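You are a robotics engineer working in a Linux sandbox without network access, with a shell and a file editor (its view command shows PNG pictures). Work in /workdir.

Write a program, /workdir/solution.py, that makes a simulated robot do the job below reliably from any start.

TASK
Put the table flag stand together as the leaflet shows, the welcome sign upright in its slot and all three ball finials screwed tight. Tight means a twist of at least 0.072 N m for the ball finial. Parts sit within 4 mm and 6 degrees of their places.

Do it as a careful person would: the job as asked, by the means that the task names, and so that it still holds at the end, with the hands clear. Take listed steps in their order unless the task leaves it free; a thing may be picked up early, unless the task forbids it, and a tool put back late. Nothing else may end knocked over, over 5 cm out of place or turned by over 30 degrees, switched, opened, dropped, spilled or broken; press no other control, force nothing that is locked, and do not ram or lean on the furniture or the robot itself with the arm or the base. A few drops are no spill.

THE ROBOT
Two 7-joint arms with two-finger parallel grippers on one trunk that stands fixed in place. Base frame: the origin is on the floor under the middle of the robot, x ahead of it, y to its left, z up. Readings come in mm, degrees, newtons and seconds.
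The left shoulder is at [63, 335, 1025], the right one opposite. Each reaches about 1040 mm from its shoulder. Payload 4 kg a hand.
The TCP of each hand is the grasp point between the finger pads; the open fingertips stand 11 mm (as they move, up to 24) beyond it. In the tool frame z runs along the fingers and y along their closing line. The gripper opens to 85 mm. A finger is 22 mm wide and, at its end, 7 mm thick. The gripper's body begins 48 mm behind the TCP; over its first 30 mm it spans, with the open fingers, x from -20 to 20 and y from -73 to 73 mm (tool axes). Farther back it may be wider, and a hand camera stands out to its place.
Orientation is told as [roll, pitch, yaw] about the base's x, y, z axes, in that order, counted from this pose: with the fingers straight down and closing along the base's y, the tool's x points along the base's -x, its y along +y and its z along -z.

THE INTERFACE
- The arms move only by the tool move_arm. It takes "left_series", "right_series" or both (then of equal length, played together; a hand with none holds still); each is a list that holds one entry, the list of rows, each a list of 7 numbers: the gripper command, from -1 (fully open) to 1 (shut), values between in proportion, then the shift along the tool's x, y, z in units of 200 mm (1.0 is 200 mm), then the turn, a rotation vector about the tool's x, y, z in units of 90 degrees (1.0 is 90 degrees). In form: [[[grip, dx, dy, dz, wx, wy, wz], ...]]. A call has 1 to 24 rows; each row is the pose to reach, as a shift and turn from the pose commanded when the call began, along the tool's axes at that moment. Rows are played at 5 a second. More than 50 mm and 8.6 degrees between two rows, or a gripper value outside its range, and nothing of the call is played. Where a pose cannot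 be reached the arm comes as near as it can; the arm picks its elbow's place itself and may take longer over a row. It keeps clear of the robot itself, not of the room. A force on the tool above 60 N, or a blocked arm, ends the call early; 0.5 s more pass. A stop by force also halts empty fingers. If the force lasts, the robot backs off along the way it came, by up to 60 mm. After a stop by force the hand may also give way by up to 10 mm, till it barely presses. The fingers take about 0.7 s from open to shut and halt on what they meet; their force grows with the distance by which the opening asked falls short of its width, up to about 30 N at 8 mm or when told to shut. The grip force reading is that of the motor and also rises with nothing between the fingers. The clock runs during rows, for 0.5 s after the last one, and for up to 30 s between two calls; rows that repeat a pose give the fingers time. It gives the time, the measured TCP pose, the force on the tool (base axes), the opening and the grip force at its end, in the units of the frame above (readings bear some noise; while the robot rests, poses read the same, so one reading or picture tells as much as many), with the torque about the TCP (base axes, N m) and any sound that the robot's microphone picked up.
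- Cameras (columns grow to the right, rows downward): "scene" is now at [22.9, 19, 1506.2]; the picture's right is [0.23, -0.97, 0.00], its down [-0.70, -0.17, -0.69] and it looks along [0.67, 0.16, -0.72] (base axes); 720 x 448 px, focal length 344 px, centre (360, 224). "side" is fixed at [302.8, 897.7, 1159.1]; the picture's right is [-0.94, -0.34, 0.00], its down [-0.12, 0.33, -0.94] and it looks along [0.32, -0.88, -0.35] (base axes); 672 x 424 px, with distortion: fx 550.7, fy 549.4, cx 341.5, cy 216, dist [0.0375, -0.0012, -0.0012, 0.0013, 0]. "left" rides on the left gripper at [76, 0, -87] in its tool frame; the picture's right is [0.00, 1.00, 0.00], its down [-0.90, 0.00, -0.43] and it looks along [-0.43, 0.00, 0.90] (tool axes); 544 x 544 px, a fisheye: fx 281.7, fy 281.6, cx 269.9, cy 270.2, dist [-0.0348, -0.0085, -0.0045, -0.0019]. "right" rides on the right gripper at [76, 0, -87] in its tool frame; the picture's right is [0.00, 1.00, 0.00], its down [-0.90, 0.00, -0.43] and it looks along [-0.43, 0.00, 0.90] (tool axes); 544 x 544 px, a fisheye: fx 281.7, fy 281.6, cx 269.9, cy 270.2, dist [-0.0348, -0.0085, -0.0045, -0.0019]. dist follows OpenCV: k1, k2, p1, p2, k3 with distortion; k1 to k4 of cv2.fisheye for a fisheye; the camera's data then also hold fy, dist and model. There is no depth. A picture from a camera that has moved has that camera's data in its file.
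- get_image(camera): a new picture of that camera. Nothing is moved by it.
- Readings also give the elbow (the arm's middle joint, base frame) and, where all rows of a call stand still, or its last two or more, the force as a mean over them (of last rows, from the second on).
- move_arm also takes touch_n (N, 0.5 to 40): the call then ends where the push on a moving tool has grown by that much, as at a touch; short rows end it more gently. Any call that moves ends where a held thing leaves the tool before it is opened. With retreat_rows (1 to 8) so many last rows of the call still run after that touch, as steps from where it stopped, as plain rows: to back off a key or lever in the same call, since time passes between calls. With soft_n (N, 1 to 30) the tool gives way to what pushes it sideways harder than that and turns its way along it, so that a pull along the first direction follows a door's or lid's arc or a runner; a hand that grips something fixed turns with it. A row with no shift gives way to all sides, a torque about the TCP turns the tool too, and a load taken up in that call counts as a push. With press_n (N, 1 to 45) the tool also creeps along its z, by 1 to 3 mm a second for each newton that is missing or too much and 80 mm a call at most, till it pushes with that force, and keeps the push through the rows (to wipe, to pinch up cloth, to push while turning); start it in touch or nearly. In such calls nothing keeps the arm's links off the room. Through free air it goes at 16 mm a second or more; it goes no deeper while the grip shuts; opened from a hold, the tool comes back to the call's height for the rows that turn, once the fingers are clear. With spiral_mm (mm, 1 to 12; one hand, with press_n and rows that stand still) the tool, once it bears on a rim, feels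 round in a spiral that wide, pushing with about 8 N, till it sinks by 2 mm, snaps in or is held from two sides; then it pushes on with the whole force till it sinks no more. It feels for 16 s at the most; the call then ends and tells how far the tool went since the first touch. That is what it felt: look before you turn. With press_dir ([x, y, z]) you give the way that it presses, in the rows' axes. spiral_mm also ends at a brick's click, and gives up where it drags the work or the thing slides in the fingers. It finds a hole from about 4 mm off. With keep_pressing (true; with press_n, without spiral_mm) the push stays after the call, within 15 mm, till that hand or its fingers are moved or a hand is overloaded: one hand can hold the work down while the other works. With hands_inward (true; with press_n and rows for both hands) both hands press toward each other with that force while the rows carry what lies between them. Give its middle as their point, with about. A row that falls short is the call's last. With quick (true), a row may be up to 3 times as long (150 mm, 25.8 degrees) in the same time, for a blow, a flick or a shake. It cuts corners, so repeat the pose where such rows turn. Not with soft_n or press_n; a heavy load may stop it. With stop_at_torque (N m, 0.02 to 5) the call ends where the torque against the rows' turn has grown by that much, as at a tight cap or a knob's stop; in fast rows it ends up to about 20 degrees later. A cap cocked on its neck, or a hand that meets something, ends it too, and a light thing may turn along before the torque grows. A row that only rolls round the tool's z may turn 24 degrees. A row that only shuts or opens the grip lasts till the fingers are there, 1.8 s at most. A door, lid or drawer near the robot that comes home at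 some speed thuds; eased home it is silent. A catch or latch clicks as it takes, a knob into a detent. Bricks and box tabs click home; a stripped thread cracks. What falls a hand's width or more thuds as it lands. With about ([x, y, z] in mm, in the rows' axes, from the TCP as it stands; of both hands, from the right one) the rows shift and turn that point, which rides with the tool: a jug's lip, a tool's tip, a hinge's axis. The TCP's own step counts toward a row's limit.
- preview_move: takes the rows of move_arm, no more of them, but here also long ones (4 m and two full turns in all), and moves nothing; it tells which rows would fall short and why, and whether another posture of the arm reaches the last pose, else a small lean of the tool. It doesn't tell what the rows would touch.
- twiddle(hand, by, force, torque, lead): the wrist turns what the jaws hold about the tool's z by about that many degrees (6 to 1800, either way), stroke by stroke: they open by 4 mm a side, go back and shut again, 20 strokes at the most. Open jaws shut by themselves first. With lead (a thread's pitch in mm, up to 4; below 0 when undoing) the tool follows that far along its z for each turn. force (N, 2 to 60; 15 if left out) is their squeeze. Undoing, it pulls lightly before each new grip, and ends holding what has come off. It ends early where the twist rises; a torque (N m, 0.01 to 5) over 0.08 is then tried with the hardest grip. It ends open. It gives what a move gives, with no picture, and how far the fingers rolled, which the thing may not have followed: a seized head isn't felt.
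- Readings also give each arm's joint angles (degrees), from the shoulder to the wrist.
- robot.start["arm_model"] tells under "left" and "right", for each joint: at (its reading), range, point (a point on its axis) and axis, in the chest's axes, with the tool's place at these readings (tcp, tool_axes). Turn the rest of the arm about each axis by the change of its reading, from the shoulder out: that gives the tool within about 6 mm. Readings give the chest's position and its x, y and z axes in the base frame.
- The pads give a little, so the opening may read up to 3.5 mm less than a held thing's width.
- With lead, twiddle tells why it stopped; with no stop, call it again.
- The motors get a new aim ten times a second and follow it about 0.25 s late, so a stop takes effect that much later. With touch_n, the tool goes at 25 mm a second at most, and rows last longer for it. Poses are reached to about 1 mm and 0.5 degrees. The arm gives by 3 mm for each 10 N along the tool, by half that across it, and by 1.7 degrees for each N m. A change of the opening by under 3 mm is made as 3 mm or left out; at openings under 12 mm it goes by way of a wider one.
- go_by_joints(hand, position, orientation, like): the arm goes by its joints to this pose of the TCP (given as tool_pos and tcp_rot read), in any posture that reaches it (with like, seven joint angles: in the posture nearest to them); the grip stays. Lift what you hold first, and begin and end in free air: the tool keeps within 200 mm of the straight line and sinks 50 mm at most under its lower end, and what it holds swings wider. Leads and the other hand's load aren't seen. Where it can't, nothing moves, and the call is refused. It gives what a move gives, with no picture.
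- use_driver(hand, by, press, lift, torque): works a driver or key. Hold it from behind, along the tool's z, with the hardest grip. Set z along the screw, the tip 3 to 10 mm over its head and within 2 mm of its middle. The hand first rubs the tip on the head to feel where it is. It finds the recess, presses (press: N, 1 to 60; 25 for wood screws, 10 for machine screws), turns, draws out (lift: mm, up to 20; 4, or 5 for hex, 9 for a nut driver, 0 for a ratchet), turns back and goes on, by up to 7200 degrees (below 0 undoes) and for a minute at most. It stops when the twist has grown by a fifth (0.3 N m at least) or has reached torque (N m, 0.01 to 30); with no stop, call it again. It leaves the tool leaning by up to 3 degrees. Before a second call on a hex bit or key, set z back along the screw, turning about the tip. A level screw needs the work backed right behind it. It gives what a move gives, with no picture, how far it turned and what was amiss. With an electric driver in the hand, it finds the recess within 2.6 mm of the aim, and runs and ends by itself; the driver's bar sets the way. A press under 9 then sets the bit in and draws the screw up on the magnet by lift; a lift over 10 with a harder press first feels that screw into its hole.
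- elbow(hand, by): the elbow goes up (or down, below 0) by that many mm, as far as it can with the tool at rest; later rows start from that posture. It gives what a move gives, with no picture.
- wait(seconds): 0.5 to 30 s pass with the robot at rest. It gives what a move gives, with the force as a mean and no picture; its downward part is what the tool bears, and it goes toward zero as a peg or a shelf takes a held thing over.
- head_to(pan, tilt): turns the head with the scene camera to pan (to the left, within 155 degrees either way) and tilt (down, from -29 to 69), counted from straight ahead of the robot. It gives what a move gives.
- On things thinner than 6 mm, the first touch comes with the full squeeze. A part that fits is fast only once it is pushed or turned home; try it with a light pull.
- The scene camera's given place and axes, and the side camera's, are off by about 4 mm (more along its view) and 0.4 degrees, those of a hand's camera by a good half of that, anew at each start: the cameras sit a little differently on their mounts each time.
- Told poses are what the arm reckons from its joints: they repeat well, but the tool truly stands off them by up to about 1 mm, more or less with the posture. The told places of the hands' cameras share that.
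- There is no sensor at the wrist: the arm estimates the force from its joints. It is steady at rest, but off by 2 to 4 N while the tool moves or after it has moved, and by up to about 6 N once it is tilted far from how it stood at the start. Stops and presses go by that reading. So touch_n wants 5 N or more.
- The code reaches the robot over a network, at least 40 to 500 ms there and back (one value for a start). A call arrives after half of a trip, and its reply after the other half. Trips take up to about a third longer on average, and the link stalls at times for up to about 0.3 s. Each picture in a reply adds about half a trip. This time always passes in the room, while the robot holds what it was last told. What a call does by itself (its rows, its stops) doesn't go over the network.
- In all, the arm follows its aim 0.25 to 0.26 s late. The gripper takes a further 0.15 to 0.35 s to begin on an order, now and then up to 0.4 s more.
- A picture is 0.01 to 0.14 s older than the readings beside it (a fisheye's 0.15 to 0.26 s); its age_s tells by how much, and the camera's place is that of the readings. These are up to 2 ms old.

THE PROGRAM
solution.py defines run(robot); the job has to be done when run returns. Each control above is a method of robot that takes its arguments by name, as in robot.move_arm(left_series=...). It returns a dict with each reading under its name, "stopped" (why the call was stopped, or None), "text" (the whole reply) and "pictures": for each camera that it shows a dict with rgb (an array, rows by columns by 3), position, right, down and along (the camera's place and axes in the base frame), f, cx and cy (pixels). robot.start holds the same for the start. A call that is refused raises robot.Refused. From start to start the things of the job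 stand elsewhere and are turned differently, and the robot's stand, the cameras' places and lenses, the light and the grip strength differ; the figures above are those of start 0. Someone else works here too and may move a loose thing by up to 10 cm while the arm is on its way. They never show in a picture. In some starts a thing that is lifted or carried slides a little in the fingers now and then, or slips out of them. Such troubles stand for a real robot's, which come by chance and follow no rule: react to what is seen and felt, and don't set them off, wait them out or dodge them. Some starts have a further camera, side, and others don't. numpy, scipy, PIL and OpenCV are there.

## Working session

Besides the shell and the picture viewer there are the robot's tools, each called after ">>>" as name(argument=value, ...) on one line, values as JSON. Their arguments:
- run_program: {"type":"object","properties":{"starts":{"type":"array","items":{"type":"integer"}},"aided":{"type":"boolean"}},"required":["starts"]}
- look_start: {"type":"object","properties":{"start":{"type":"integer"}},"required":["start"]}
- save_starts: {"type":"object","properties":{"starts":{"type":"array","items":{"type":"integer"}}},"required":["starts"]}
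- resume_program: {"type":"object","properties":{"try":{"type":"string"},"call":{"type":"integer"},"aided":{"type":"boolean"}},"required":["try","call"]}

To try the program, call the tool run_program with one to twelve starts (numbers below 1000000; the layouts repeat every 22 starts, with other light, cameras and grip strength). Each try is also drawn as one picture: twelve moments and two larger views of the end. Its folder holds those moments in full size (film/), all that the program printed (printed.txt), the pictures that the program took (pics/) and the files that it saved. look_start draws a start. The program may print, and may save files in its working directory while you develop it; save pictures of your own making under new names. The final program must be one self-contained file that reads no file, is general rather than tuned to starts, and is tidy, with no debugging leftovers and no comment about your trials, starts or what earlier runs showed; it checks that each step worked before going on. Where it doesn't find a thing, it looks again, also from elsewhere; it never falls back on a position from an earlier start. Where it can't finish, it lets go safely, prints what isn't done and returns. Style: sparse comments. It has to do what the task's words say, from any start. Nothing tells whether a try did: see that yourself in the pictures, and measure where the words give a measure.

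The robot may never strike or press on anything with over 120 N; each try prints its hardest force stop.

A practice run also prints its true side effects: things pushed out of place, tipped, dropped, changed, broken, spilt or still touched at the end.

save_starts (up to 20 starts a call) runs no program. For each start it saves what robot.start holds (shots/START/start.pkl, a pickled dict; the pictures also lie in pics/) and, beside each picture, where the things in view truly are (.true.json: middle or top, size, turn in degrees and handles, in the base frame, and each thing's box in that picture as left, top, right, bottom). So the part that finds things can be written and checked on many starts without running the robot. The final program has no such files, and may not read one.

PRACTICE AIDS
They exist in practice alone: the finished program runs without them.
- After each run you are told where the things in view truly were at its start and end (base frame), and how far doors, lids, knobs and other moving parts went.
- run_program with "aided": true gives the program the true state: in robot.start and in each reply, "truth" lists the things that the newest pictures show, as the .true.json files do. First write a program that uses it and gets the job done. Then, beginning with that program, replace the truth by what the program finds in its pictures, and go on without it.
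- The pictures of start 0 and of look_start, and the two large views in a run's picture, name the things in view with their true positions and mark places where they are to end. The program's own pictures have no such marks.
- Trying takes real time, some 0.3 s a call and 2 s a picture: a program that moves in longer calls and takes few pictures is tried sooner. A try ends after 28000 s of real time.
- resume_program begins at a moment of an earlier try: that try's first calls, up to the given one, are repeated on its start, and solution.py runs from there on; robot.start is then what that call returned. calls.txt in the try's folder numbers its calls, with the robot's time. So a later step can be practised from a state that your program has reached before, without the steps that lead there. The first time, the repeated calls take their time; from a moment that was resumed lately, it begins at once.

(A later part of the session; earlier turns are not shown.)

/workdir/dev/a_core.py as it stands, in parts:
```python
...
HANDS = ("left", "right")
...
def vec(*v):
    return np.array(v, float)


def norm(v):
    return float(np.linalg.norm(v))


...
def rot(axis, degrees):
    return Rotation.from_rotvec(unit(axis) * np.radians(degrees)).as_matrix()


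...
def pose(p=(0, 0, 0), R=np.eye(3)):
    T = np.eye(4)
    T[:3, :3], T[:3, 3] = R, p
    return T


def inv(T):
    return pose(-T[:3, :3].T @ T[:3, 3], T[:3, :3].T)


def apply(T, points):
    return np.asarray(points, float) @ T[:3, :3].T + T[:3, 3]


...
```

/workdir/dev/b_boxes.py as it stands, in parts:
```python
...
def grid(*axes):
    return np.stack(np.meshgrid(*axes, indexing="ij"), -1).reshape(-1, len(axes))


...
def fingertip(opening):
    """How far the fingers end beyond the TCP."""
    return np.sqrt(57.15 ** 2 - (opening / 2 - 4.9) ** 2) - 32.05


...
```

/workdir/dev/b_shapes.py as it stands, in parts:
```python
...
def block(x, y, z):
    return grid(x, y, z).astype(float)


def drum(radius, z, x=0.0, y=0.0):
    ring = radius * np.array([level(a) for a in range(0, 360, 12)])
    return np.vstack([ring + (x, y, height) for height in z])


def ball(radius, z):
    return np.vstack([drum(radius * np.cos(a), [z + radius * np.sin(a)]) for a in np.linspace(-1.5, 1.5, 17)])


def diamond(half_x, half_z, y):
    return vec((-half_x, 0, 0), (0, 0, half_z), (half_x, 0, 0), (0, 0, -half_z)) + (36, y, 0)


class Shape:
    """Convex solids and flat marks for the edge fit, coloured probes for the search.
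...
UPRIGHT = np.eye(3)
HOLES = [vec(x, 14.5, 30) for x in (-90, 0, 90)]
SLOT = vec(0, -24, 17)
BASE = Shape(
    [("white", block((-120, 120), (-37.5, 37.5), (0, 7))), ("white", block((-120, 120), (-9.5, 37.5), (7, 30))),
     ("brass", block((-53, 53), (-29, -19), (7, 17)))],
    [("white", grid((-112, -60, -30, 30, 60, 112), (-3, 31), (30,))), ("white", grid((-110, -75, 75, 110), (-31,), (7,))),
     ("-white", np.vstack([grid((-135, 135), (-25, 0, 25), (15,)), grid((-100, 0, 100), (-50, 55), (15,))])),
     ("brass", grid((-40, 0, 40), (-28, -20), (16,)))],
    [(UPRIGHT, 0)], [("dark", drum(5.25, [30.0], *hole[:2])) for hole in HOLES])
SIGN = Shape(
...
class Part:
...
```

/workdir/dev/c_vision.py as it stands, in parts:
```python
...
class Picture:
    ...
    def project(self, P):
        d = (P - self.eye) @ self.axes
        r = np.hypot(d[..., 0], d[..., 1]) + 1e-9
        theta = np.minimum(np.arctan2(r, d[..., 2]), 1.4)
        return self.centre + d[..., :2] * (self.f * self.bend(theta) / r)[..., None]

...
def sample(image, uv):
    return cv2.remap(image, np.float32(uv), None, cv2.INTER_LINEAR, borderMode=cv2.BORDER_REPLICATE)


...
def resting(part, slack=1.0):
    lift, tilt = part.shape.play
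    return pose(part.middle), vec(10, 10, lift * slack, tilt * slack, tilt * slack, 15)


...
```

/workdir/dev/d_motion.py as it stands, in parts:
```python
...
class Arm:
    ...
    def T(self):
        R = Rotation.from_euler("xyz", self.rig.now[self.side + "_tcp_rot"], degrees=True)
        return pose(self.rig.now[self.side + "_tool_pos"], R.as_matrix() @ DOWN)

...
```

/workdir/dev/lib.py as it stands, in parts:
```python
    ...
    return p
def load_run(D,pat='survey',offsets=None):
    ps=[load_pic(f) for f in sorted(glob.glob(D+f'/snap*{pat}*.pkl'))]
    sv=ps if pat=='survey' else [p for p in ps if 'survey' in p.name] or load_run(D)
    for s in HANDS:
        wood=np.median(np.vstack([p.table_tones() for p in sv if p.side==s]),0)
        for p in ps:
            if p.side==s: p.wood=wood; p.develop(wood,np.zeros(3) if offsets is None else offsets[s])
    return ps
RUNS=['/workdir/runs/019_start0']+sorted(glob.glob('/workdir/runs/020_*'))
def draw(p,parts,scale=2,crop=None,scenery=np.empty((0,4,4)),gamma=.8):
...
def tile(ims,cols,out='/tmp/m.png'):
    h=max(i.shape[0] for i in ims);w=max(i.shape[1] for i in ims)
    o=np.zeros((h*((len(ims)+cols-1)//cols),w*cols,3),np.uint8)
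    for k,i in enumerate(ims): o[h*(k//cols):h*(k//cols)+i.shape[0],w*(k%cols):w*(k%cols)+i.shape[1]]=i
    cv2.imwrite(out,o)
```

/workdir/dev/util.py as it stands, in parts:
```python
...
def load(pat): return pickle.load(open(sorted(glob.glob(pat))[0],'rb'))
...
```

View /tmp/m.png

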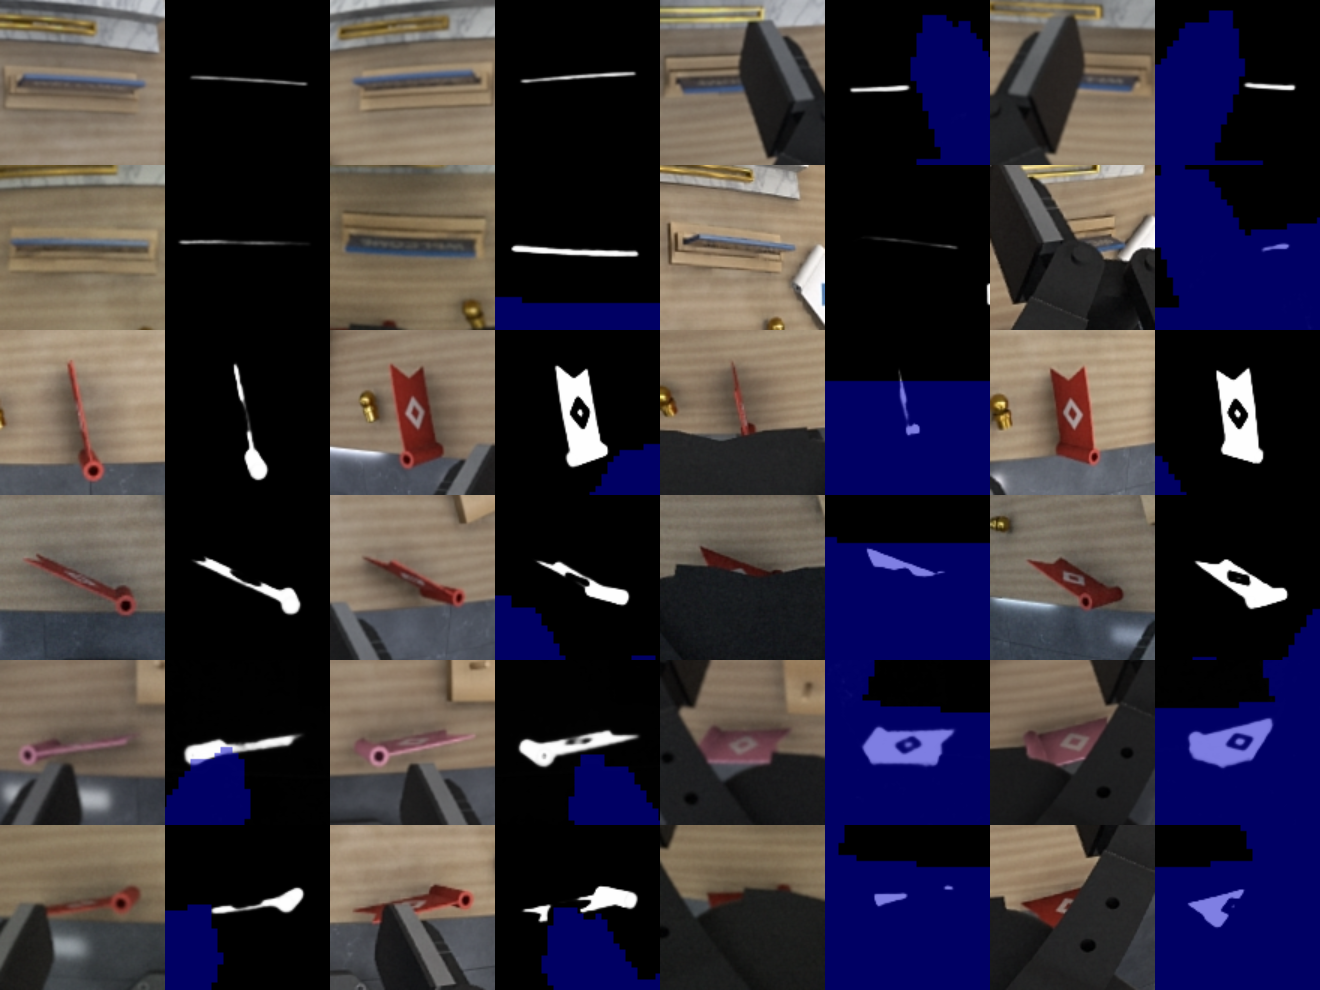

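```bash
cd /workdir/dev; cat t1.py | cut -c1-220; cat > tdraw.py <<'E'
from lib import *
ims=[]
for k in (0,2,4,8):
    ps=load_run(RUNS[k]); p=ps[2]; o=p.opening
    tip=fingertip(o)
    F=Shape([("dark",block((-11,11),(s*o/2,s*(o/2+7)),(tip-37,tip))) for s in (1,-1)])
    p.blockers=np.empty((0,4,4)); p.free[:]=True
    part=Part('f',F,p.tool)
    im=draw(p,[part],3,gamma=.6)
    ims.append(np.hstack([im[285*3:400*3,115*3:205*3],im[285*3:400*3,335*3:425*3]]))
tile(ims,2)
print([t for t in ps[-1].truth if 'leaf' in t['name']])
E
python tdraw.py; ls ../runs; tail -30 ../runs/016*/printed.txt | cut -c1-300
```

```text
np.set_printoptions(precision=1,suppress=True)
TRUNK=box((-200,110),(-250,250),(0,1560)); TABLETOP=box((470,1300),(-1500,700),(700,740))
def run(robot):
    rig=Rig(robot); L,R=rig.arms; a=R
    def W(): return np.concatenate([[TRUNK,TABLETOP,box((840,1100),(-300,500),(740,1020)),box((480,860),(-330,520),(740,790))],a.other.boxes()])
    def flag():
        t=[t for t in robot.get_image(camera=a.side)['truth'] if t['name']=='red flag']
        if not t: t=[t for t in robot.get_image(camera='scene')['truth'] if t['name']=='red flag']
        return t[0]
    def pose_of(t):
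        x=rot(np.cross(Z,level(t['yaw'])),4.7)@level(t['yaw']); c=vec(*t['centre'][:2],744.1)
        return pose(c-35.5*x,frame(np.cross(Z,x),x))
    t=flag(); first=True
    for kind,tilt,lean in (('w',0,0),('w',0,1),('w',0,30),('w',0,55)):
        F=pose_of(t); x=level(t['yaw']); s=F[:3,2]
        if kind=='s':
            y=rot(np.cross(x,Z),tilt)@x; z=unit(-Z+y*y[2])
            if s[0]<0: s=-s
            z=z*np.cos(np.radians(lean))+s*np.sin(np.radians(lean)); H=frame(z,s)
            w,w0,c=14,20,F[:3,3]
        else:
            u=-x if lean<20 else x
            H=tool_down(heading(u),lean); w,w0,c=55,65,apply(F,(22,0,0))
        n=unit(-Z+H[:,1]*H[2,1])
        corner=fingertip(w)*H[:,2]-11*H[:,0]*(1 if lean else 0)
        T=pose(c-corner+n*(2 if kind=='s' else 3.5),H)
        up=shifted(T,60*Z)
        if first: a.travel(a.postures([up,T],W()[:2]),W()); first=False
        a.open_to(w0); a.follow([up,shifted(T,8*Z)])
        st=a.follow([shifted(T,-2*Z)],step=2,touch_n=6) if kind=='s' else a.follow([shifted(T,-(9 if lean else 0)*Z)],step=2,touch_n=7)
        dz=a.T[2,3]-T[2,3]
        print('  low tip z %.1f'%(apply(a.T,(-11,0,fingertip(a.opening)))[2]),rig.now['right_wrist_force'],a.opening); robot.get_image(camera='right')
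        if lean: a.follow([shifted(a.T,1.5*Z)])
        a.open_to(47); robot.get_image(camera='right'); o=a.opening; G=a.T; f=rig.now['right_wrist_force']
        s2=a.follow([shifted(G,50*Z)]); t2=flag()
        print(kind,tilt,lean,'touch',bool(st),'dz %.1f'%dz,'open',o,a.opening,f,s2,t['centre'],t['yaw'],'->',t2['centre'],t2['yaw'],t2['tilt'],t2['foot_top_z'])
        a.follow([shifted(G,3*Z)],touch_n=8); a.open_to(w0); a.follow([up]); t=flag()
[{'name': 'leaflet', 'centre': [958.0, -79.0, 873.0], 'size': [420.0, 193.0, 265.0], 'yaw': -83.0, 'tilt': 0, 'foot_top_z': [740.0, 1005.0]}]
003_start0
004_start0
005_start7
006_start7
007_start7
008_start7
009_start7
010_start7
011_start7
012_start1
012_start2
012_start3
012_start4
012_start5
012_start6
013_start7
014_start7
015_start7
016_start7
017_start6
018_start6
019_start0
020_start26
020_start28
020_start30
020_start31
020_start33
020_start34
020_start37
020_start38
020_start39
020_start40
020_start41
020_start43
021_start37
022_start37
(168.0, -2.0)
grip (array([-0.  ,  0.27]), array([0.08, 0.16])) (169.0, -4.0) [  1.9  60.1 -17.5  34.2  15.2  86.6 108.9]
0 (array([ 0.07, -0.09]), array([0.01, 0.01])) (160.0, -4.0)
1 (array([-0.06, -0.12]), array([0.01, 0.01])) (151.0, -4.0)
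2 (array([0.  , 0.15]), array([0.07, 0.15])) (143.0, -6.0)
3 (array([0.01, 0.28]), array([0.08, 0.14])) (135.0, -7.0)
4 (array([-0.  ,  0.23]), array([0.09, 0.14])) (130.0, -6.0)
5 (array([-0.01,  0.21]), array([0.08, 0.17])) (130.0, -6.0)
6 (array([-0.  ,  0.14]), array([0.07, 0.16])) (129.0, -6.0)
7 (array([0.01, 0.21]), array([0.08, 0.16])) (129.0, -6.0)
open (array([0.02, 0.29]), array([0.  , 0.01])) (129.0, -6.0)
  ! twiddle {'stopped': 'the twist at the wrist rose to the torque asked for', 'fingers rolled': 2.0, 'strokes': 2}
0.15 (133.0, -5.0)
  ! twiddle {'fingers rolled': 120.0, 'strokes': 3}
0.25 (128.0, -9.0)
  ! twiddle {'fingers rolled': 120.0, 'strokes': 3}
0.5 (117.0, -29.0)
```

View /tmp/m.png

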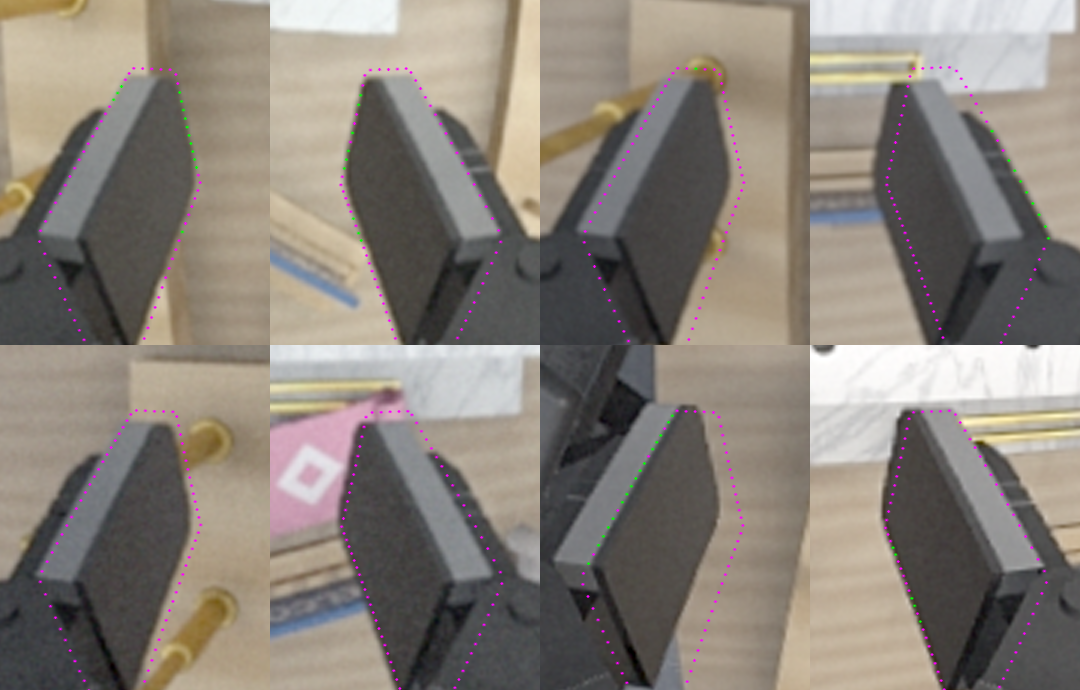

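```bash
cd /workdir/dev; cat > tcal.py <<'E'
from lib import *
NOTHING=np.empty((0,4,4))
def lens_offset(pictures,opening):
    tip=fingertip(opening)
    pads=Shape([("dark",block((-11,11),(s*opening/2,s*(opening/2+6.5)),(tip-25,tip))) for s in (1,-1)])
    out=[]
    for p in pictures:
        b,f=p.blockers,p.free; p.blockers=NOTHING; p.free=np.ones_like(f)
        part=Part('',pads,p.tool)
        seen,m=fit([part],[(p.tool,vec(3,3,3,0,0,0))],[p],NOTHING,(12,8,5,3,2,2),0)
        p.blockers,p.free=b,f
        out.append([*-(inv(p.tool)@part.T)[:3,3],m.sum()/seen.sum()])
    return np.array(out)
if __name__=='__main__':
  A=[]
  for D in RUNS:
    ps=load_run(D); offs={}
    for s in HANDS:
        q=[p for p in ps if p.side==s]; o=lens_offset(q,85.1); offs[s]=np.median(o[:,:3],0); A.append(offs[s])
        print(D[-2:],s,offs[s],o.std(0)[:3],o[:,3])
    pickle.dump(offs,open(D+'/offs.pkl','wb'))
  print(np.mean(A,0),np.std(A,0))
E
python tcal.py
```

```text
t0 left [-0.61  0.33 -0.53] [0.14 0.29 0.12] [0.32 0.34 0.37 0.25]
t0 right [ 1.67  2.39 -1.77] [0.3  0.15 0.39] [0.32 0.39 0.34 0.35]
26 left [2.32 0.28 1.25] [0.18 0.29 0.71] [0.33 0.34 0.39 0.3 ]
26 right [-0.38  1.08 -2.19] [0.16 0.15 0.19] [0.34 0.37 0.36 0.37]
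28 left [ 0.92  2.28 -1.68] [0.26 0.21 0.33] [0.34 0.33 0.34 0.28]
28 right [-0.45 -1.39 -2.1 ] [0.37 0.12 0.29] [0.32 0.32 0.32 0.33]
30 left [ 1.43  0.05 -1.64] [2.98 0.93 0.66] [0.34 0.29 0.3  0.2 ]
30 right [1.83 2.55 0.82] [0.3  0.11 0.25] [0.37 0.3  0.31 0.39]
31 left [-0.15  0.5  -0.68] [0.34 0.24 0.31] [0.33 0.39 0.34 0.28]
31 right [ 1.46 -1.53  1.09] [2.78 0.34 0.29] [0.33 0.32 0.39 0.37]
33 left [-0.23  1.71  3.2 ] [2.88 0.99 1.07] [0.29 0.36 0.35 0.22]
33 right [ 0.33 -0.21  0.93] [0.18 0.12 0.1 ] [0.39 0.37 0.37 0.38]
34 left [ 1.33 -2.44  2.48] [0.17 0.13 0.22] [0.32 0.4  0.37 0.26]
34 right [-0.67  1.05 -0.66] [2.91 0.21 0.08] [0.37 0.3  0.33 0.35]
37 left [-0.79  3.73  2.69] [2.94 0.94 0.61] [0.33 0.31 0.22 0.31]
37 right [ 2.31  1.39 -0.48] [0.13 0.19 0.31] [0.42 0.41 0.33 0.42]
38 left [1.48 2.3  0.78] [2.88 0.95 1.11] [0.33 0.35 0.41 0.3 ]
38 right [-1.51  1.09 -1.23] [2.18 0.6  1.03] [0.34 0.37 0.23 0.28]
39 left [0.4  0.6  4.03] [3.25 0.21 0.15] [0.34 0.35 0.37 0.28]
39 right [-2.07 -0.61  1.52] [0.12 0.17 0.35] [0.35 0.35 0.36 0.4 ]
40 left [-2.05  1.16  3.03] [3.15 0.17 0.18] [0.34 0.28 0.35 0.29]
40 right [ 1.56  1.32 -2.99] [0.23 0.08 0.21] [0.3  0.4  0.37 0.39]
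41 left [ 1.28  1.03 -0.21] [0.4  0.16 0.47] [0.31 0.29 0.33 0.35]
41 right [0.08 0.95 1.77] [0.51 0.21 0.44] [0.28 0.35 0.34 0.36]
43 left [-0.65  0.1  -0.75] [0.11 0.18 0.2 ] [0.28 0.28 0.3  0.31]
43 right [-0.15 -0.57  0.99] [0.24 0.15 0.17] [0.3  0.33 0.32 0.35]
[0.33 0.74 0.3 ] [1.25 1.35 1.84]
```

```bash
cd /workdir/dev; python - <<'E'
s=open('tcal.py').read()
s=s.replace('block((-11,11),(s*opening/2,s*(opening/2+6.5)),(tip-25,tip))','vec((-11,0,0),(8,0,0),(-11,0,-30))+(0,s*opening/2,tip)')
s=s.replace("print(D[-2:],s,offs[s],o.std(0)[:3],o[:,3])","print(D[-2:],s[0],offs[s],o.std(0)[:3],end=' | ' if s=='left' else '\\n')")
s=s.replace("vec(3,3,3,0,0,0)","vec(5,5,5,0,0,0)")
open('tcal.py','w').write(s)
E
python tcal.py
cat > tchk.py <<'E'
from lib import *
NOTHING=np.empty((0,4,4))
rows=[]
for D in RUNS:
  for use in (0,1):
    offs=pickle.load(open(D+'/offs.pkl','rb')) if use else None
    ps=load_run(D,'',offs); tr=ps[-1].truth
    t=[t for t in tr if t['name']=='flag stand base'][0]
    T0=pose((*t['centre'][:2],740),rot(Z,t['yaw']))
    for p in ps:
        if norm(p.eye-T0[:3,3])>380: continue
        b=Part('b',BASE,T0.copy())
        seen,m=fit([b],[(T0,vec(5,5,5,0,0,.5))],[p],NOTHING,(8,5,3,2,2),0)
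        if m.sum()>70: rows.append([use,p.side=='left',*(-p.tool[:3,:3].T@(b.T[:3,3]-T0[:3,3])),*(b.T[:3,3]-T0[:3,3]),norm(p.eye-T0[:3,3])])
rows=np.array(rows)
for use in (0,1):
  for s in (0,1):
    r=rows[(rows[:,0]==use)&(rows[:,1]==s)]; print(use,s,len(r),'tool',r[:,2:5].mean(0),r[:,2:5].std(0),'world',r[:,5:8].mean(0),r[:,5:8].std(0))
E
python tchk.py
```

```text
t0 l [-0.6   0.31 -0.56] [0.16 0.28 0.23] | t0 r [ 1.72  2.41 -1.91] [0.28 0.14 0.34]
26 l [2.33 0.23 1.53] [0.21 0.28 0.89] | 26 r [-0.42  1.08 -2.33] [0.17 0.17 0.13]
28 l [ 0.99  2.26 -1.73] [0.26 0.22 0.22] | 28 r [-0.42 -1.39 -2.25] [0.41 0.13 0.41]
30 l [-0.72  0.07 -1.85] [0.17 0.07 0.11] | 30 r [1.84 2.56 0.83] [0.31 0.1  0.27]
31 l [-0.17  0.45 -0.82] [0.35 0.26 0.41] | 31 r [-5.25 -1.46  1.07] [0.24 0.35 0.23]
33 l [-2.25  1.7   3.25] [0.02 0.18 0.11] | 33 r [ 0.36 -0.21  0.93] [0.2  0.11 0.11]
34 l [ 1.17 -2.44  2.78] [2.11 1.01 2.35] | 34 r [-0.86  1.04 -0.66] [0.14 0.22 0.08]
37 l [-2.89  3.65  2.9 ] [0.24 0.17 0.33] | 37 r [ 2.32  1.38 -0.62] [0.08 0.2  0.32]
38 l [-3.83  2.2   0.81] [2.69 1.37 3.01] | 38 r [-1.54  1.47 -1.26] [0.77 0.33 0.4 ]
39 l [0.35 0.61 4.08] [0.38 0.2  0.16] | 39 r [-2.12 -0.63  1.63] [0.12 0.18 0.36]
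40 l [-2.09  1.13  3.24] [0.19 0.16 0.1 ] | 40 r [ 1.53  1.33 -3.09] [0.16 0.09 0.25]
41 l [ 1.32  1.06 -0.38] [0.44 0.16 0.66] | 41 r [0.11 0.94 2.01] [0.51 0.22 0.55]
43 l [-0.64  0.09 -0.84] [0.14 0.19 0.19] | 43 r [-0.09 -0.57  1.06] [0.22 0.16 0.18]
[-0.38  0.74  0.3 ] [1.85 1.35 1.95]
0 0 48 tool [-0.86  1.14 -0.77] [2.54 1.43 2.11] world [ 1.3   1.1  -0.25] [2.35 1.45 2.24]
0 1 90 tool [-0.75  1.31  0.45] [1.88 1.34 2.24] world [0.46 1.18 0.8 ] [1.81 1.49 2.25]
1 0 49 tool [-0.58  0.47 -0.13] [1.29 1.17 1.65] world [0.72 0.48 0.19] [1.47 0.99 1.56]
1 1 90 tool [-0.22  0.41 -0.36] [1.02 1.02 1.36] world [ 0.3   0.46 -0.16] [1.02 1.06 1.34]
```

```bash
cd /workdir/dev; python - <<'E'
s=open('lib.py').read()
s=s.replace("def load_run(D,pat='survey',offsets=None):\n","NOTHING=np.empty((0,4,4))\ndef load_run(D,pat='survey',offsets=None):\n    if offsets is None and os.path.exists(D+'/offs.pkl'): offsets=pickle.load(open(D+'/offs.pkl','rb'))\n")
open('lib.py','w').write(s)
E
cat > tdims.py <<'E'
from lib import *
def base(p):
    return Shape([("white",block((-p['L'],p['L']),(-p['W'],p['W']),(0,p['h1']))),("white",block((-p['L'],p['L']),(p['ys'],p['W']),(p['h1'],30))),
      ("brass",block((-p['sl'],p['sl']),(p['s0'],p['s1']),(p['h1'],p['h2'])))],marks=[("dark",drum(p['r'],[30.],x,p['hy'])) for x in (-p['hx'],0,p['hx'])])
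def finial(p):
    return Shape([("brass",drum(p['r0'],(0,p['z0']))),("brass",drum(p['r1'],(p['z0'],p['z1']))),("brass",ball(p['rb'],p['zb']))])
def mast(p):
    steps=[(5,0,21),(p['rc'],21,p['zc']),(p['r1'],p['zc'],p['z1']),(p['r2'],p['z1'],p['z2']),(p['r3'],p['z2'],172)]
    return Shape([("brass",drum(r,z)) for r,*z in steps])
def flag(p,colour):
    mark='blue' if colour=='white' else 'white'
    halves=[np.array([(x,y,s*z) for x,z in ((6,0),(p['notch'],0),(p['tail'],p['ph']),(6,p['ph'])) for y in (-p['t'],p['t'])]) for s in (1,-1)]
    return Shape([(colour,drum(p['r'],(-p['h'],p['h'])))]+[(colour,h) for h in halves],marks=[(c,diamond(*size,y)+(p['dx']-36,0,0)) for c,size in ((mark,(p['a'],p['b'])),('-'+mark,(p['c'],p['d']))) for y in (-p['t']-.05,p['t']+.05)],play=(5,10))
def sign(p): return Shape([("blue",block((-p['L'],p['L']),(-p['t'],p['t']),(8,36)))],play=(1,1))
kind=sys.argv[1]
P={'base':dict(L=120,W=37.5,h1=7,ys=-9.5,sl=53,s0=-29,s1=-19,h2=17,r=5.25,hy=14.5,hx=90),'finial':dict(r0=6.5,z0=9,r1=8.2,z1=14,rb=9,zb=21),
   'mast':dict(rc=9,zc=24,r1=6,z1=109,r2=3.5,z2=163,r3=2.5),'flag':dict(notch=66,tail=78,ph=27.5,t=.6,r=7,h=27.5,dx=36,a=14.5,b=16.5,c=7,d=8),'sign':dict(L=50,t=2)}[kind]
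inst=[]
for D in RUNS:
    found=pickle.load(open(D+'/found.pkl','rb')); ps=load_run(D,'')
    for n,T in found:
        if {'base':'stand base','mast':'tall mast','sign':'welcome sign'}.get(kind,kind) not in n or 'holder' in n or (kind=='flag' and 'base' in n): continue
        mk=(lambda p,c=n.split()[0]: flag(p,c)) if kind=='flag' else globals()[kind]
        part=Part(n,mk(P),T); 
        if min(norm(part.middle-t['centre']) for t in ps[-1].truth if t['name']==n)>8: continue
        near=[p for p in sorted(ps,key=lambda p:norm(p.eye-part.middle))[:4] if norm(p.eye-part.middle)<300]
        if near: inst.append((mk,part,near))
    for p in ps:
        if not any(p in i[2] for i in inst): p.maps=p.tones=p.rgb=None
inst=inst[::max(1,len(inst)//13)]
def score(P,keep=False):
    tot=0
    for mk,part,near in inst:
        q=Part('',mk(P),part.T.copy())
        pr=resting(q,3) if kind!='base' else resting(q)
        seen,m=fit([q],[pr],near,NOTHING,(5,3,2) if keep else (2,),1)
        if keep: part.T=q.T
        tot+=m.sum()/(seen.sum()+1)
    return tot/len(inst)
print(len(inst),score(P,True))
for rnd in range(2):
    for k in P:
        ds=np.linspace(-1.5,1.5,7)/(1+rnd)*(.3 if k=='t' else 1); sc=np.array([score({**P,k:P[k]+d}) for d in ds])
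        c=np.polyfit(ds,sc,2); d=np.clip(-c[1]/2/c[0],ds[0],ds[-1]) if c[0]<0 else ds[sc.argmax()]
        P[k]=round(float(P[k]+d),2)
    print(kind,P,score(P,True),flush=True)
E
(timeout 550 python tdims.py base > /tmp/a.txt; timeout 200 python tdims.py sign >> /tmp/a.txt;timeout 200 python tdims.py mast >> /tmp/a.txt ) & (timeout 250 python tdims.py finial; timeout 400 python tdims.py flag); wait; cat /tmp/a.txt
```

```text
19 0.6024335564933107
finial {'r0': 6.58, 'z0': 8.25, 'r1': 7.92, 'z1': 13.91, 'rb': 8.86, 'zb': 21.11} 0.6639270127846443
finial {'r0': 6.79, 'z0': 8.06, 'r1': 7.97, 'z1': 13.22, 'rb': 8.76, 'zb': 21.1} 0.7101856906429672
18 0.6696003310914466
flag {'notch': 65.97, 'tail': 77.6, 'ph': 27.6, 't': 0.8, 'r': 6.91, 'h': 27.34, 'dx': 36.03, 'a': 14.33, 'b': 16.42, 'c': 5.5, 'd': 7.58} 0.7209617404387874
flag {'notch': 65.93, 'tail': 77.53, 'ph': 27.51, 't': 0.77, 'r': 6.9, 'h': 27.31, 'dx': 35.99, 'a': 14.27, 'b': 16.43, 'c': 6.01, 'd': 6.91} 0.7253616436686029
13 0.6462111071520213
base {'L': 120.06, 'W': 37.33, 'h1': 7.47, 'ys': -9.6, 'sl': 51.65, 's0': -28.94, 's1': -20.5, 'h2': 18.5, 'r': 4.52, 'hy': 14.18, 'hx': 89.71} 0.7136942678612337
base {'L': 119.97, 'W': 37.34, 'h1': 7.63, 'ys': -9.56, 'sl': 51.38, 's0': -29.07, 's1': -20.47, 'h2': 18.37, 'r': 4.66, 'hy': 14.11, 'hx': 89.67} 0.7183901967507347
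8 0.46409665091119046
sign {'L': 49.28, 't': 1.89} 0.4681665226998606
sign {'L': 48.53, 't': 1.83} 0.49425542113482007
13 0.6343515579944073
mast {'rc': 8.53, 'zc': 24.46, 'r1': 5.89, 'z1': 110.43, 'r2': 3.31, 'z2': 161.5, 'r3': 1.59} 0.6915475034247156
mast {'rc': 8.55, 'zc': 25.1, 'r1': 5.84, 'z1': 109.79, 'r2': 3.22, 'z2': 161.75, 'r3': 2.11} 0.6955295662794667
```

```bash
cd /workdir/dev; sed -i 's/HOLES = \[vec(x, 14.5, 30)/HOLES = [vec(x, 14, 30)/; s/block((-120, 120), (-37.5, 37.5), (0, 7))), ("white", block((-120, 120), (-9.5, 37.5), (7, 30))/block((-120, 120), (-37.5, 37.5), (0, 8))), ("white", block((-120, 120), (-9.5, 37.5), (8, 30))/; s/drum(5.25, \[30.0\]/drum(4.7, [30.0]/' b_shapes.py
cat > trect.py <<'E'
from lib import *
import matplotlib; 
E
cat > trect.py <<'E'
from lib import *
B=Shape(BASE.solids[:2],marks=BASE.marks)
acc={}
for D in RUNS:
    T=dict(pickle.load(open(D+'/found.pkl','rb')))['flag stand base']
    for p in load_run(D,'base')+load_run(D,'sign'):
        b=Part('',B,T.copy()); seen,m=fit([b],[(T,vec(5,5,3,0.1,0.1,2))],[p],NOTHING,(8,5,3,2,2),0)
        if m.sum()<90: continue
        e=apply(inv(b.T),p.eye); ang=np.degrees(np.arctan2(e[1]+24,e[2]-18))
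        key='front' if ang<-15 else 'back' if ang>8 else 'top'
        P=grid(np.arange(-62,62,.125),np.arange(-40,-8,.125),[18.]).reshape(992,256,3).transpose(1,0,2)[::-1]
        acc.setdefault(key,[]).append(sample(np.float32(p.raw),p.project(apply(b.T,P))))
ims=[]
for k,v in acc.items():
    print(k,len(v)); im=np.uint8(np.clip(np.median(v,0)*1.3,0,255))[...,::-1].copy()
    for y in (-29,-24,-19):
        r=int(255-(y+40)*8); im[r,:70]=im[r,-70:]=im[r,480:510]=(0,0,255)
    for x in (-53,-50,50,53): c=int((x+62)*8); im[:70,c]=im[-70:,c]=(0,0,255)
    ims.append(im)
tile(ims,1)
E
python trect.py
```

```text
back 12
front 8
top 18
```

View /tmp/m.png

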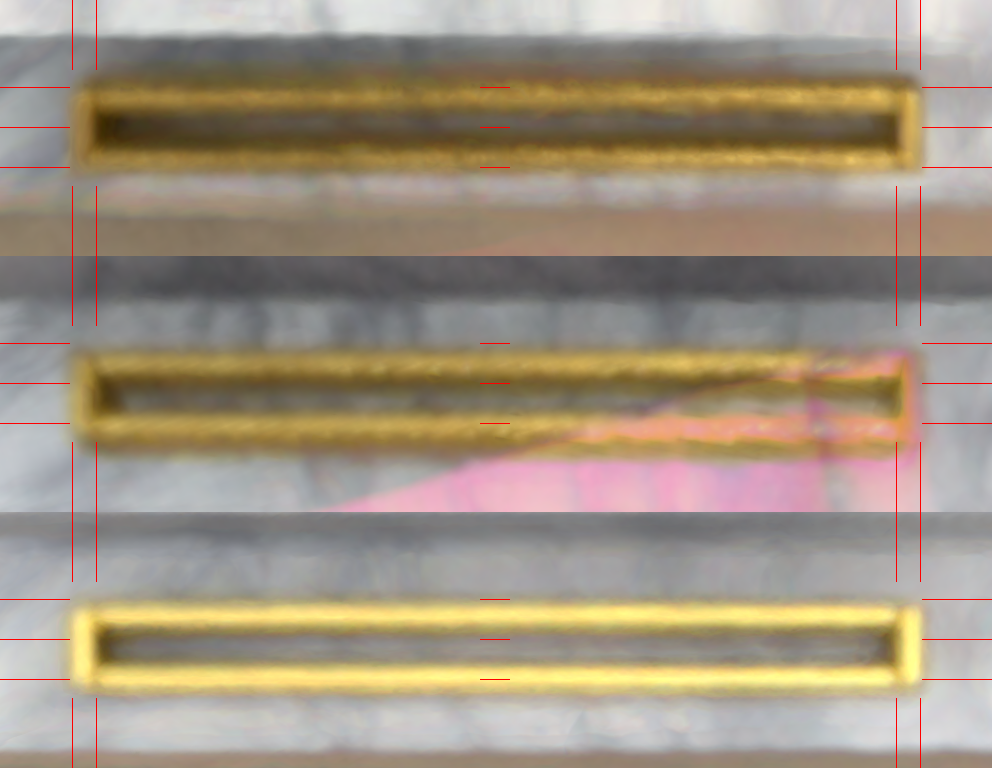

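```bash
cd /workdir/dev; cat > trect.py <<'E'
from lib import *
acc={}
for D in RUNS:
    ps=load_run(D,''); tr=ps[-1].truth
    for name,z,(hx,hy) in (('flag holder',14,(120,120)),('mast holder',28,(120,120))):
        t=[t for t in tr if t['name']==name][0]; T=pose((*t['centre'][:2],740),rot(Z,t['yaw']))
        p=min(ps,key=lambda p:norm((p.eye-T[:3,3])[:2]))
        P=grid(np.arange(-hx,hx,.5),np.arange(-hy,hy,.5),[z]).reshape(4*hx,4*hy,3).transpose(1,0,2)[::-1]
        acc.setdefault(name,[]).append(sample(np.float32(p.raw),p.project(apply(T,P))))
        if D==RUNS[0]: print(t)
    t=[t for t in tr if t['name']=='leaflet'][0]; T=pose((*t['centre'][:2],740),rot(Z,t['yaw']))
    if D in RUNS[:1]+RUNS[8:9]:
        L=Shape([('white',np.array([(x,-96.5+s*np.sin(np.radians(27))+d,s*np.cos(np.radians(27))) for x in (-210,210) for s in (0,297) for d in (0,1)]))])
        p=min([p for p in ps if 'survey' in p.name],key=lambda p:norm((p.eye-T[:3,3])[:2]))
        acc.setdefault('l',[]).append(draw(p,[Part('',L,T)],.88))
tile([np.uint8(np.clip(np.median(acc[k],0)*1.2,0,255))[...,::-1] for k in ('flag holder','mast holder')]+acc['l'],4)
E
python trect.py
```

```text
{'name': 'flag holder', 'centre': [694.0, -45.0, 761.0], 'size': [105.0, 200.0, 42.0], 'yaw': -96.0, 'tilt': 0, 'foot_top_z': [740.0, 782.0]}
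{'name': 'mast holder', 'centre': [655.0, 360.0, 754.0], 'size': [70.0, 200.0, 28.0], 'yaw': -90.0, 'tilt': 0, 'foot_top_z': [740.0, 768.0]}
```

View /tmp/m.png

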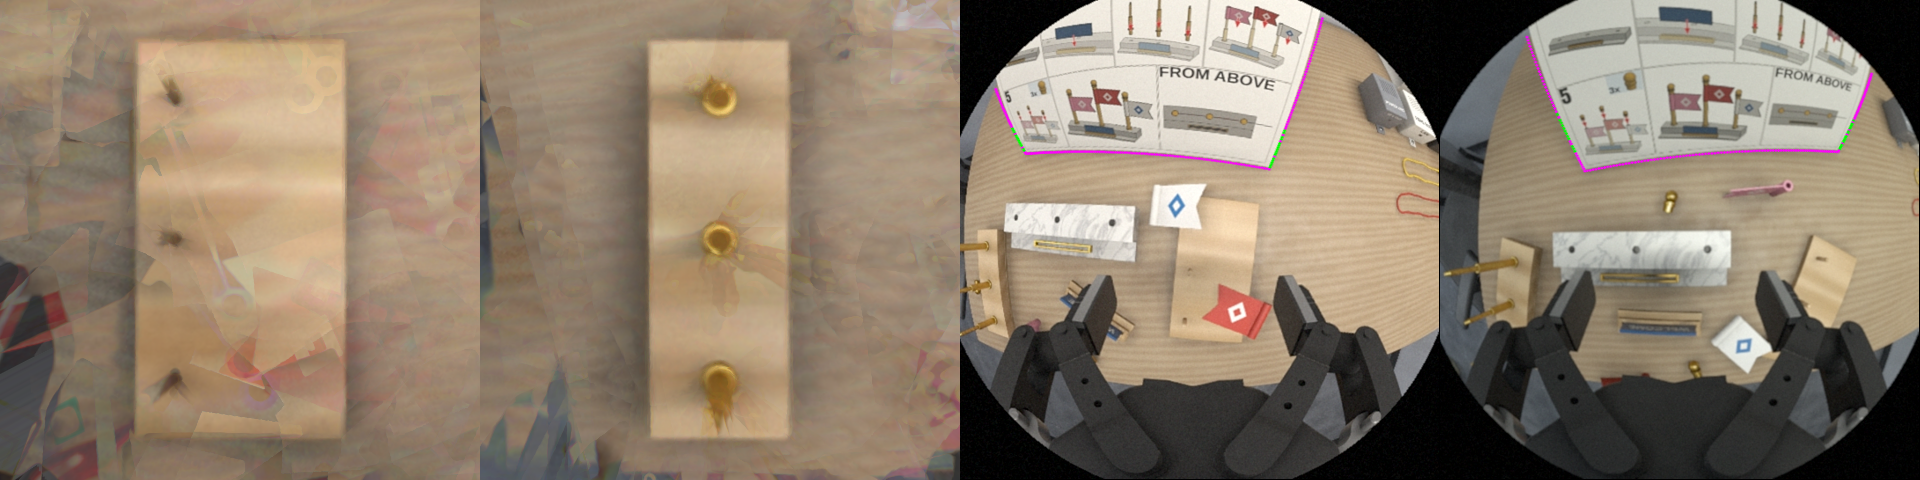

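```bash
cd /workdir; cat runs/021*/printed.txt runs/022*/printed.txt | cut -c1-260; cat dev/exp.py | cut -c1-200 | head -60; cat runs/018*/printed.txt | cut -c1-200 | tail -22
```

```text
s 15 0 touch False dz -2.8 open 13.1 13.1 [0.6, 2.0, 2.1] None [570.0, -20.0, 744.0] -148.0 -> [570.0, -20.0, 794.0] -147.0 90 [783.0, 804.0]
s 0 0 touch False dz 0.0 open 12.2 9.3 [-0.8, -0.3, 4.5] None [570.0, -20.0, 744.0] -147.0 -> [570.0, -20.0, 790.0] -147.0 90 [783.0, 797.0]
s 15 25 touch True dz 6.4 open 13.1 13.1 [0.6, 0.5, 1.2] None [572.0, -20.0, 744.0] -147.0 -> [570.0, -21.0, 793.0] -148.0 90 [784.0, 803.0]
s 5 25 touch True dz 8.2 open 13.1 13.1 [-0.1, 2.1, 3.2] None [570.0, -21.0, 744.0] -147.0 -> [569.0, -21.0, 793.0] -147.0 90 [783.0, 803.0]
s 20 40 touch True dz 23.4 open 0.0 0.0 [1.1, 1.8, -0.4] None [570.0, -22.0, 744.0] -147.0 -> [569.0, -22.0, 744.0] -147.0 90 [734.0, 755.0]
w 0 0 touch False dz 2.6 open 0.0 1.6 [0.1, -1.5, 8.9] stopped in row 3 (right hand): the held thing left the tool; the commanded pose is now the measured one [569.0, -22.0, 744.0] -147.0 -> [570.0, -23.0, 744.0] -153.0 90 [734.0, 755.0]
w 0 45 touch True dz 17.0 open 0.0 0.0 [-3.0, -0.3, 7.5] stopped in row 3 (right hand): the held thing left the tool; the commanded pose is now the measured one [570.0, -23.0, 744.0] -153.0 -> [581.0, -40.0, 744.0] -160.0 90 [734.0, 755.0]
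  low tip z 745.2 [1.0, 1.0, 1.2] 65.3
w 0 0 touch False dz 1.0 open 55.0 55.0 [1.3, 0.6, 0.8] None [570.0, -20.0, 744.0] -148.0 -> [570.0, -19.0, 795.0] -149.0 91 [785.0, 805.0]
  low tip z 739.2 [0.1, -0.4, 2.3] 65.3
w 0 1 touch True dz -5.0 open 55.0 55.0 [-0.1, 3.0, 2.5] None [571.0, -20.0, 744.0] -148.0 -> [571.0, -21.0, 793.0] -147.0 90 [783.0, 803.0]
Traceback (most recent call last):
  File "solution.py", line 454, in run
    a.open_to(w0); a.follow([up,shifted(T,8*Z)])
                   ~~~~~~~~^^^^^^^^^^^^^^^^^^^^^
  File "solution.py", line 408, in follow
    stopped = self.play([(T, self.grip) for T in poses[i:i + 24]], **options)
  File "solution.py", line 399, in play
    return self.rig.call("move_arm", **{self.side + "_series": [rows]}, **options)["stopped"]
           ~~~~~~~~~~~~~^^^^^^^^^^^^^^^^^^^^^^^^^^^^^^^^^^^^^^^^^^^^^^^^^^^^^^^^^^
  File "solution.py", line 423, in call
    reply = getattr(self.robot, name)(**arguments)
Refused: row 1 steps farther than a row can; nothing moved

import pickle
np.set_printoptions(precision=2,suppress=True,linewidth=170)
CAM=vec(76,0,-87); LOOK=unit(vec(-.43,0,.903))
class B:
    def __init__(s,robot):
        s.r=robot; s.last=robot.start; s.n=0
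        s.g={h:(-1 if robot.start[h+'_opening']>80 else 1) for h in HANDS}
        s.ch={h:Chain(ARM[h],vec(0,0,1025)) for h in HANDS}
        s.cmd={h:s.T(h) for h in HANDS}
    def T(s,h): return pose(s.last[h+'_tool_pos'],Rotation.from_euler('xyz',s.last[h+'_tcp_rot'],degrees=True).as_matrix()@DOWN)
    def q(s,h): return np.array(s.last[h+'_joint angles'])
    def rep(s,h,tag=''):
        r=s.last; print(tag,h,r['clock'],'p',r[h+'_tool_pos'],r[h+'_tcp_rot'],'F',r[h+'_wrist_force'],'T',r[h+'_torque'],'open',r[h+'_opening'],r[h+'_finger_force'])
    def call(s,name,show=False,**k):
        r=getattr(s.r,name)(**k)
        if 'left_tool_pos' in r: s.last=r
        ex={a:b for a,b in r.items() if a not in ('text','pictures','truth','clock','taken') and not a.startswith(('left_','right_','chest','head')) and 'allow a turn' not in a and b is not None}
        if show: print(name,r['text'])
        elif ex: print('  !',name,ex)
        return r
    def go(s,h,T,g=None,step=40,astep=8,hold=0,show=False,**k):
        if g is not None: s.g[h]=g
        while True:
            A=s.cmd[h]; D=inv(A)@T; d=D[:3,3]; w=rotvec(D[:3,:3])
            n=max(1,int(np.ceil(max(norm(d)/step,norm(w)/astep))))
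            m=min(n+hold,24)
            rows=[[float(x) for x in (s.g[h],*(d*min(i,n)/n/200),*(w*min(i,n)/n/90))] for i in range(1,m+1)]
            r=s.call('move_arm',show=show,**{h+'_series':[rows]},**k)
            s.cmd[h]=blend(A,T,min(m,n)/n)
            if r['stopped'] or gap(s.cmd[h],s.T(h))[0]>3 or 'press_n' in k or 'soft_n' in k: s.cmd[h]=s.T(h)
            if n<=24 or r['stopped']: return r
    def rel(s,h,d,**k): return s.go(h,shifted(s.cmd[h],vec(*d)),**k)
    def grip(s,h,w,**k):
        return s.go(h,s.cmd[h],g=float(np.clip(1-2*w/85,-1,1)),**k)
    def jump(s,h,T,also=()):
        c=s.ch[h]; q=c.postures(T)
        if not len(q): print('NO IK',T[:3,3]); return None
        el=c.forward(q)[2][:,3]
        sc=np.minimum(c.margin(q),25)*2+el[:,2]*.1-np.abs(q-s.q(h)).sum(1)*.05
        q=q[np.argmax(sc)]
        r=s.call('go_by_joints',hand=h,position=T[:3,3].tolist(),orientation=Rotation.from_matrix(T[:3,:3]@DOWN).as_euler('xyz',degrees=True).tolist(),like=q.tolist())
        s.cmd[h]=T
        if gap(T,s.T(h))[0]>2: print('jump off',gap(T,s.T(h))); s.cmd[h]=s.T(h)
        return r
    def snap(s,cam,name=None):
        r=s.call('get_image',camera=cam)
        p=r['pictures'][cam]
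        d=dict(p); d['state']={k:v for k,v in s.last.items() if k not in('pictures','text')}; d['truth']=r.get('truth'); d['T']={h:s.T(h) for h in HANDS}
        pickle.dump(d,open(f'snap_{s.n:03d}_{name or cam}.pkl','wb')); s.n+=1
        s.truth=r.get('truth')
        return p
    def tell(s,*names):
        for t in s.truth or []:
            if any(n in t['name'] for n in names): print('   truth',t['name'],t['centre'],t['yaw'],t['tilt'],t['foot_top_z'])
def view(target,dist,R,off=0):
    look=rot(Y,off)@LOOK
    return pose(np.array(target,float)-R@(CAM+dist*look),R)
ARM={'left': {'at': [30.87, 30.54, 67.78, 82.18, -28.13, 85.78, -144.01], 'range': [[-175.0, 175.0], [-126.0, 126.0], [-175.0, 175.0], [2.0, 145.0], [-175.0, 175.0], [-117.0, 117.0], [-175.0, 175.0]],
 left 17.8 p [590.5, 150.7, 940.2] [-178.5, 80.1, -88.4] F [2.8, -1.9, 3.4] T [0.83, -0.23, -0.03] open 85.2 0.1
[{'name': 'pink flag', 'centre': [600.0, -134.0, 744.0], 'size': [85.0, 14.0, 55.0], 'yaw': -105.0, 'tilt': 90, 'foot_top_z': [734.0, 755.0]}]
```

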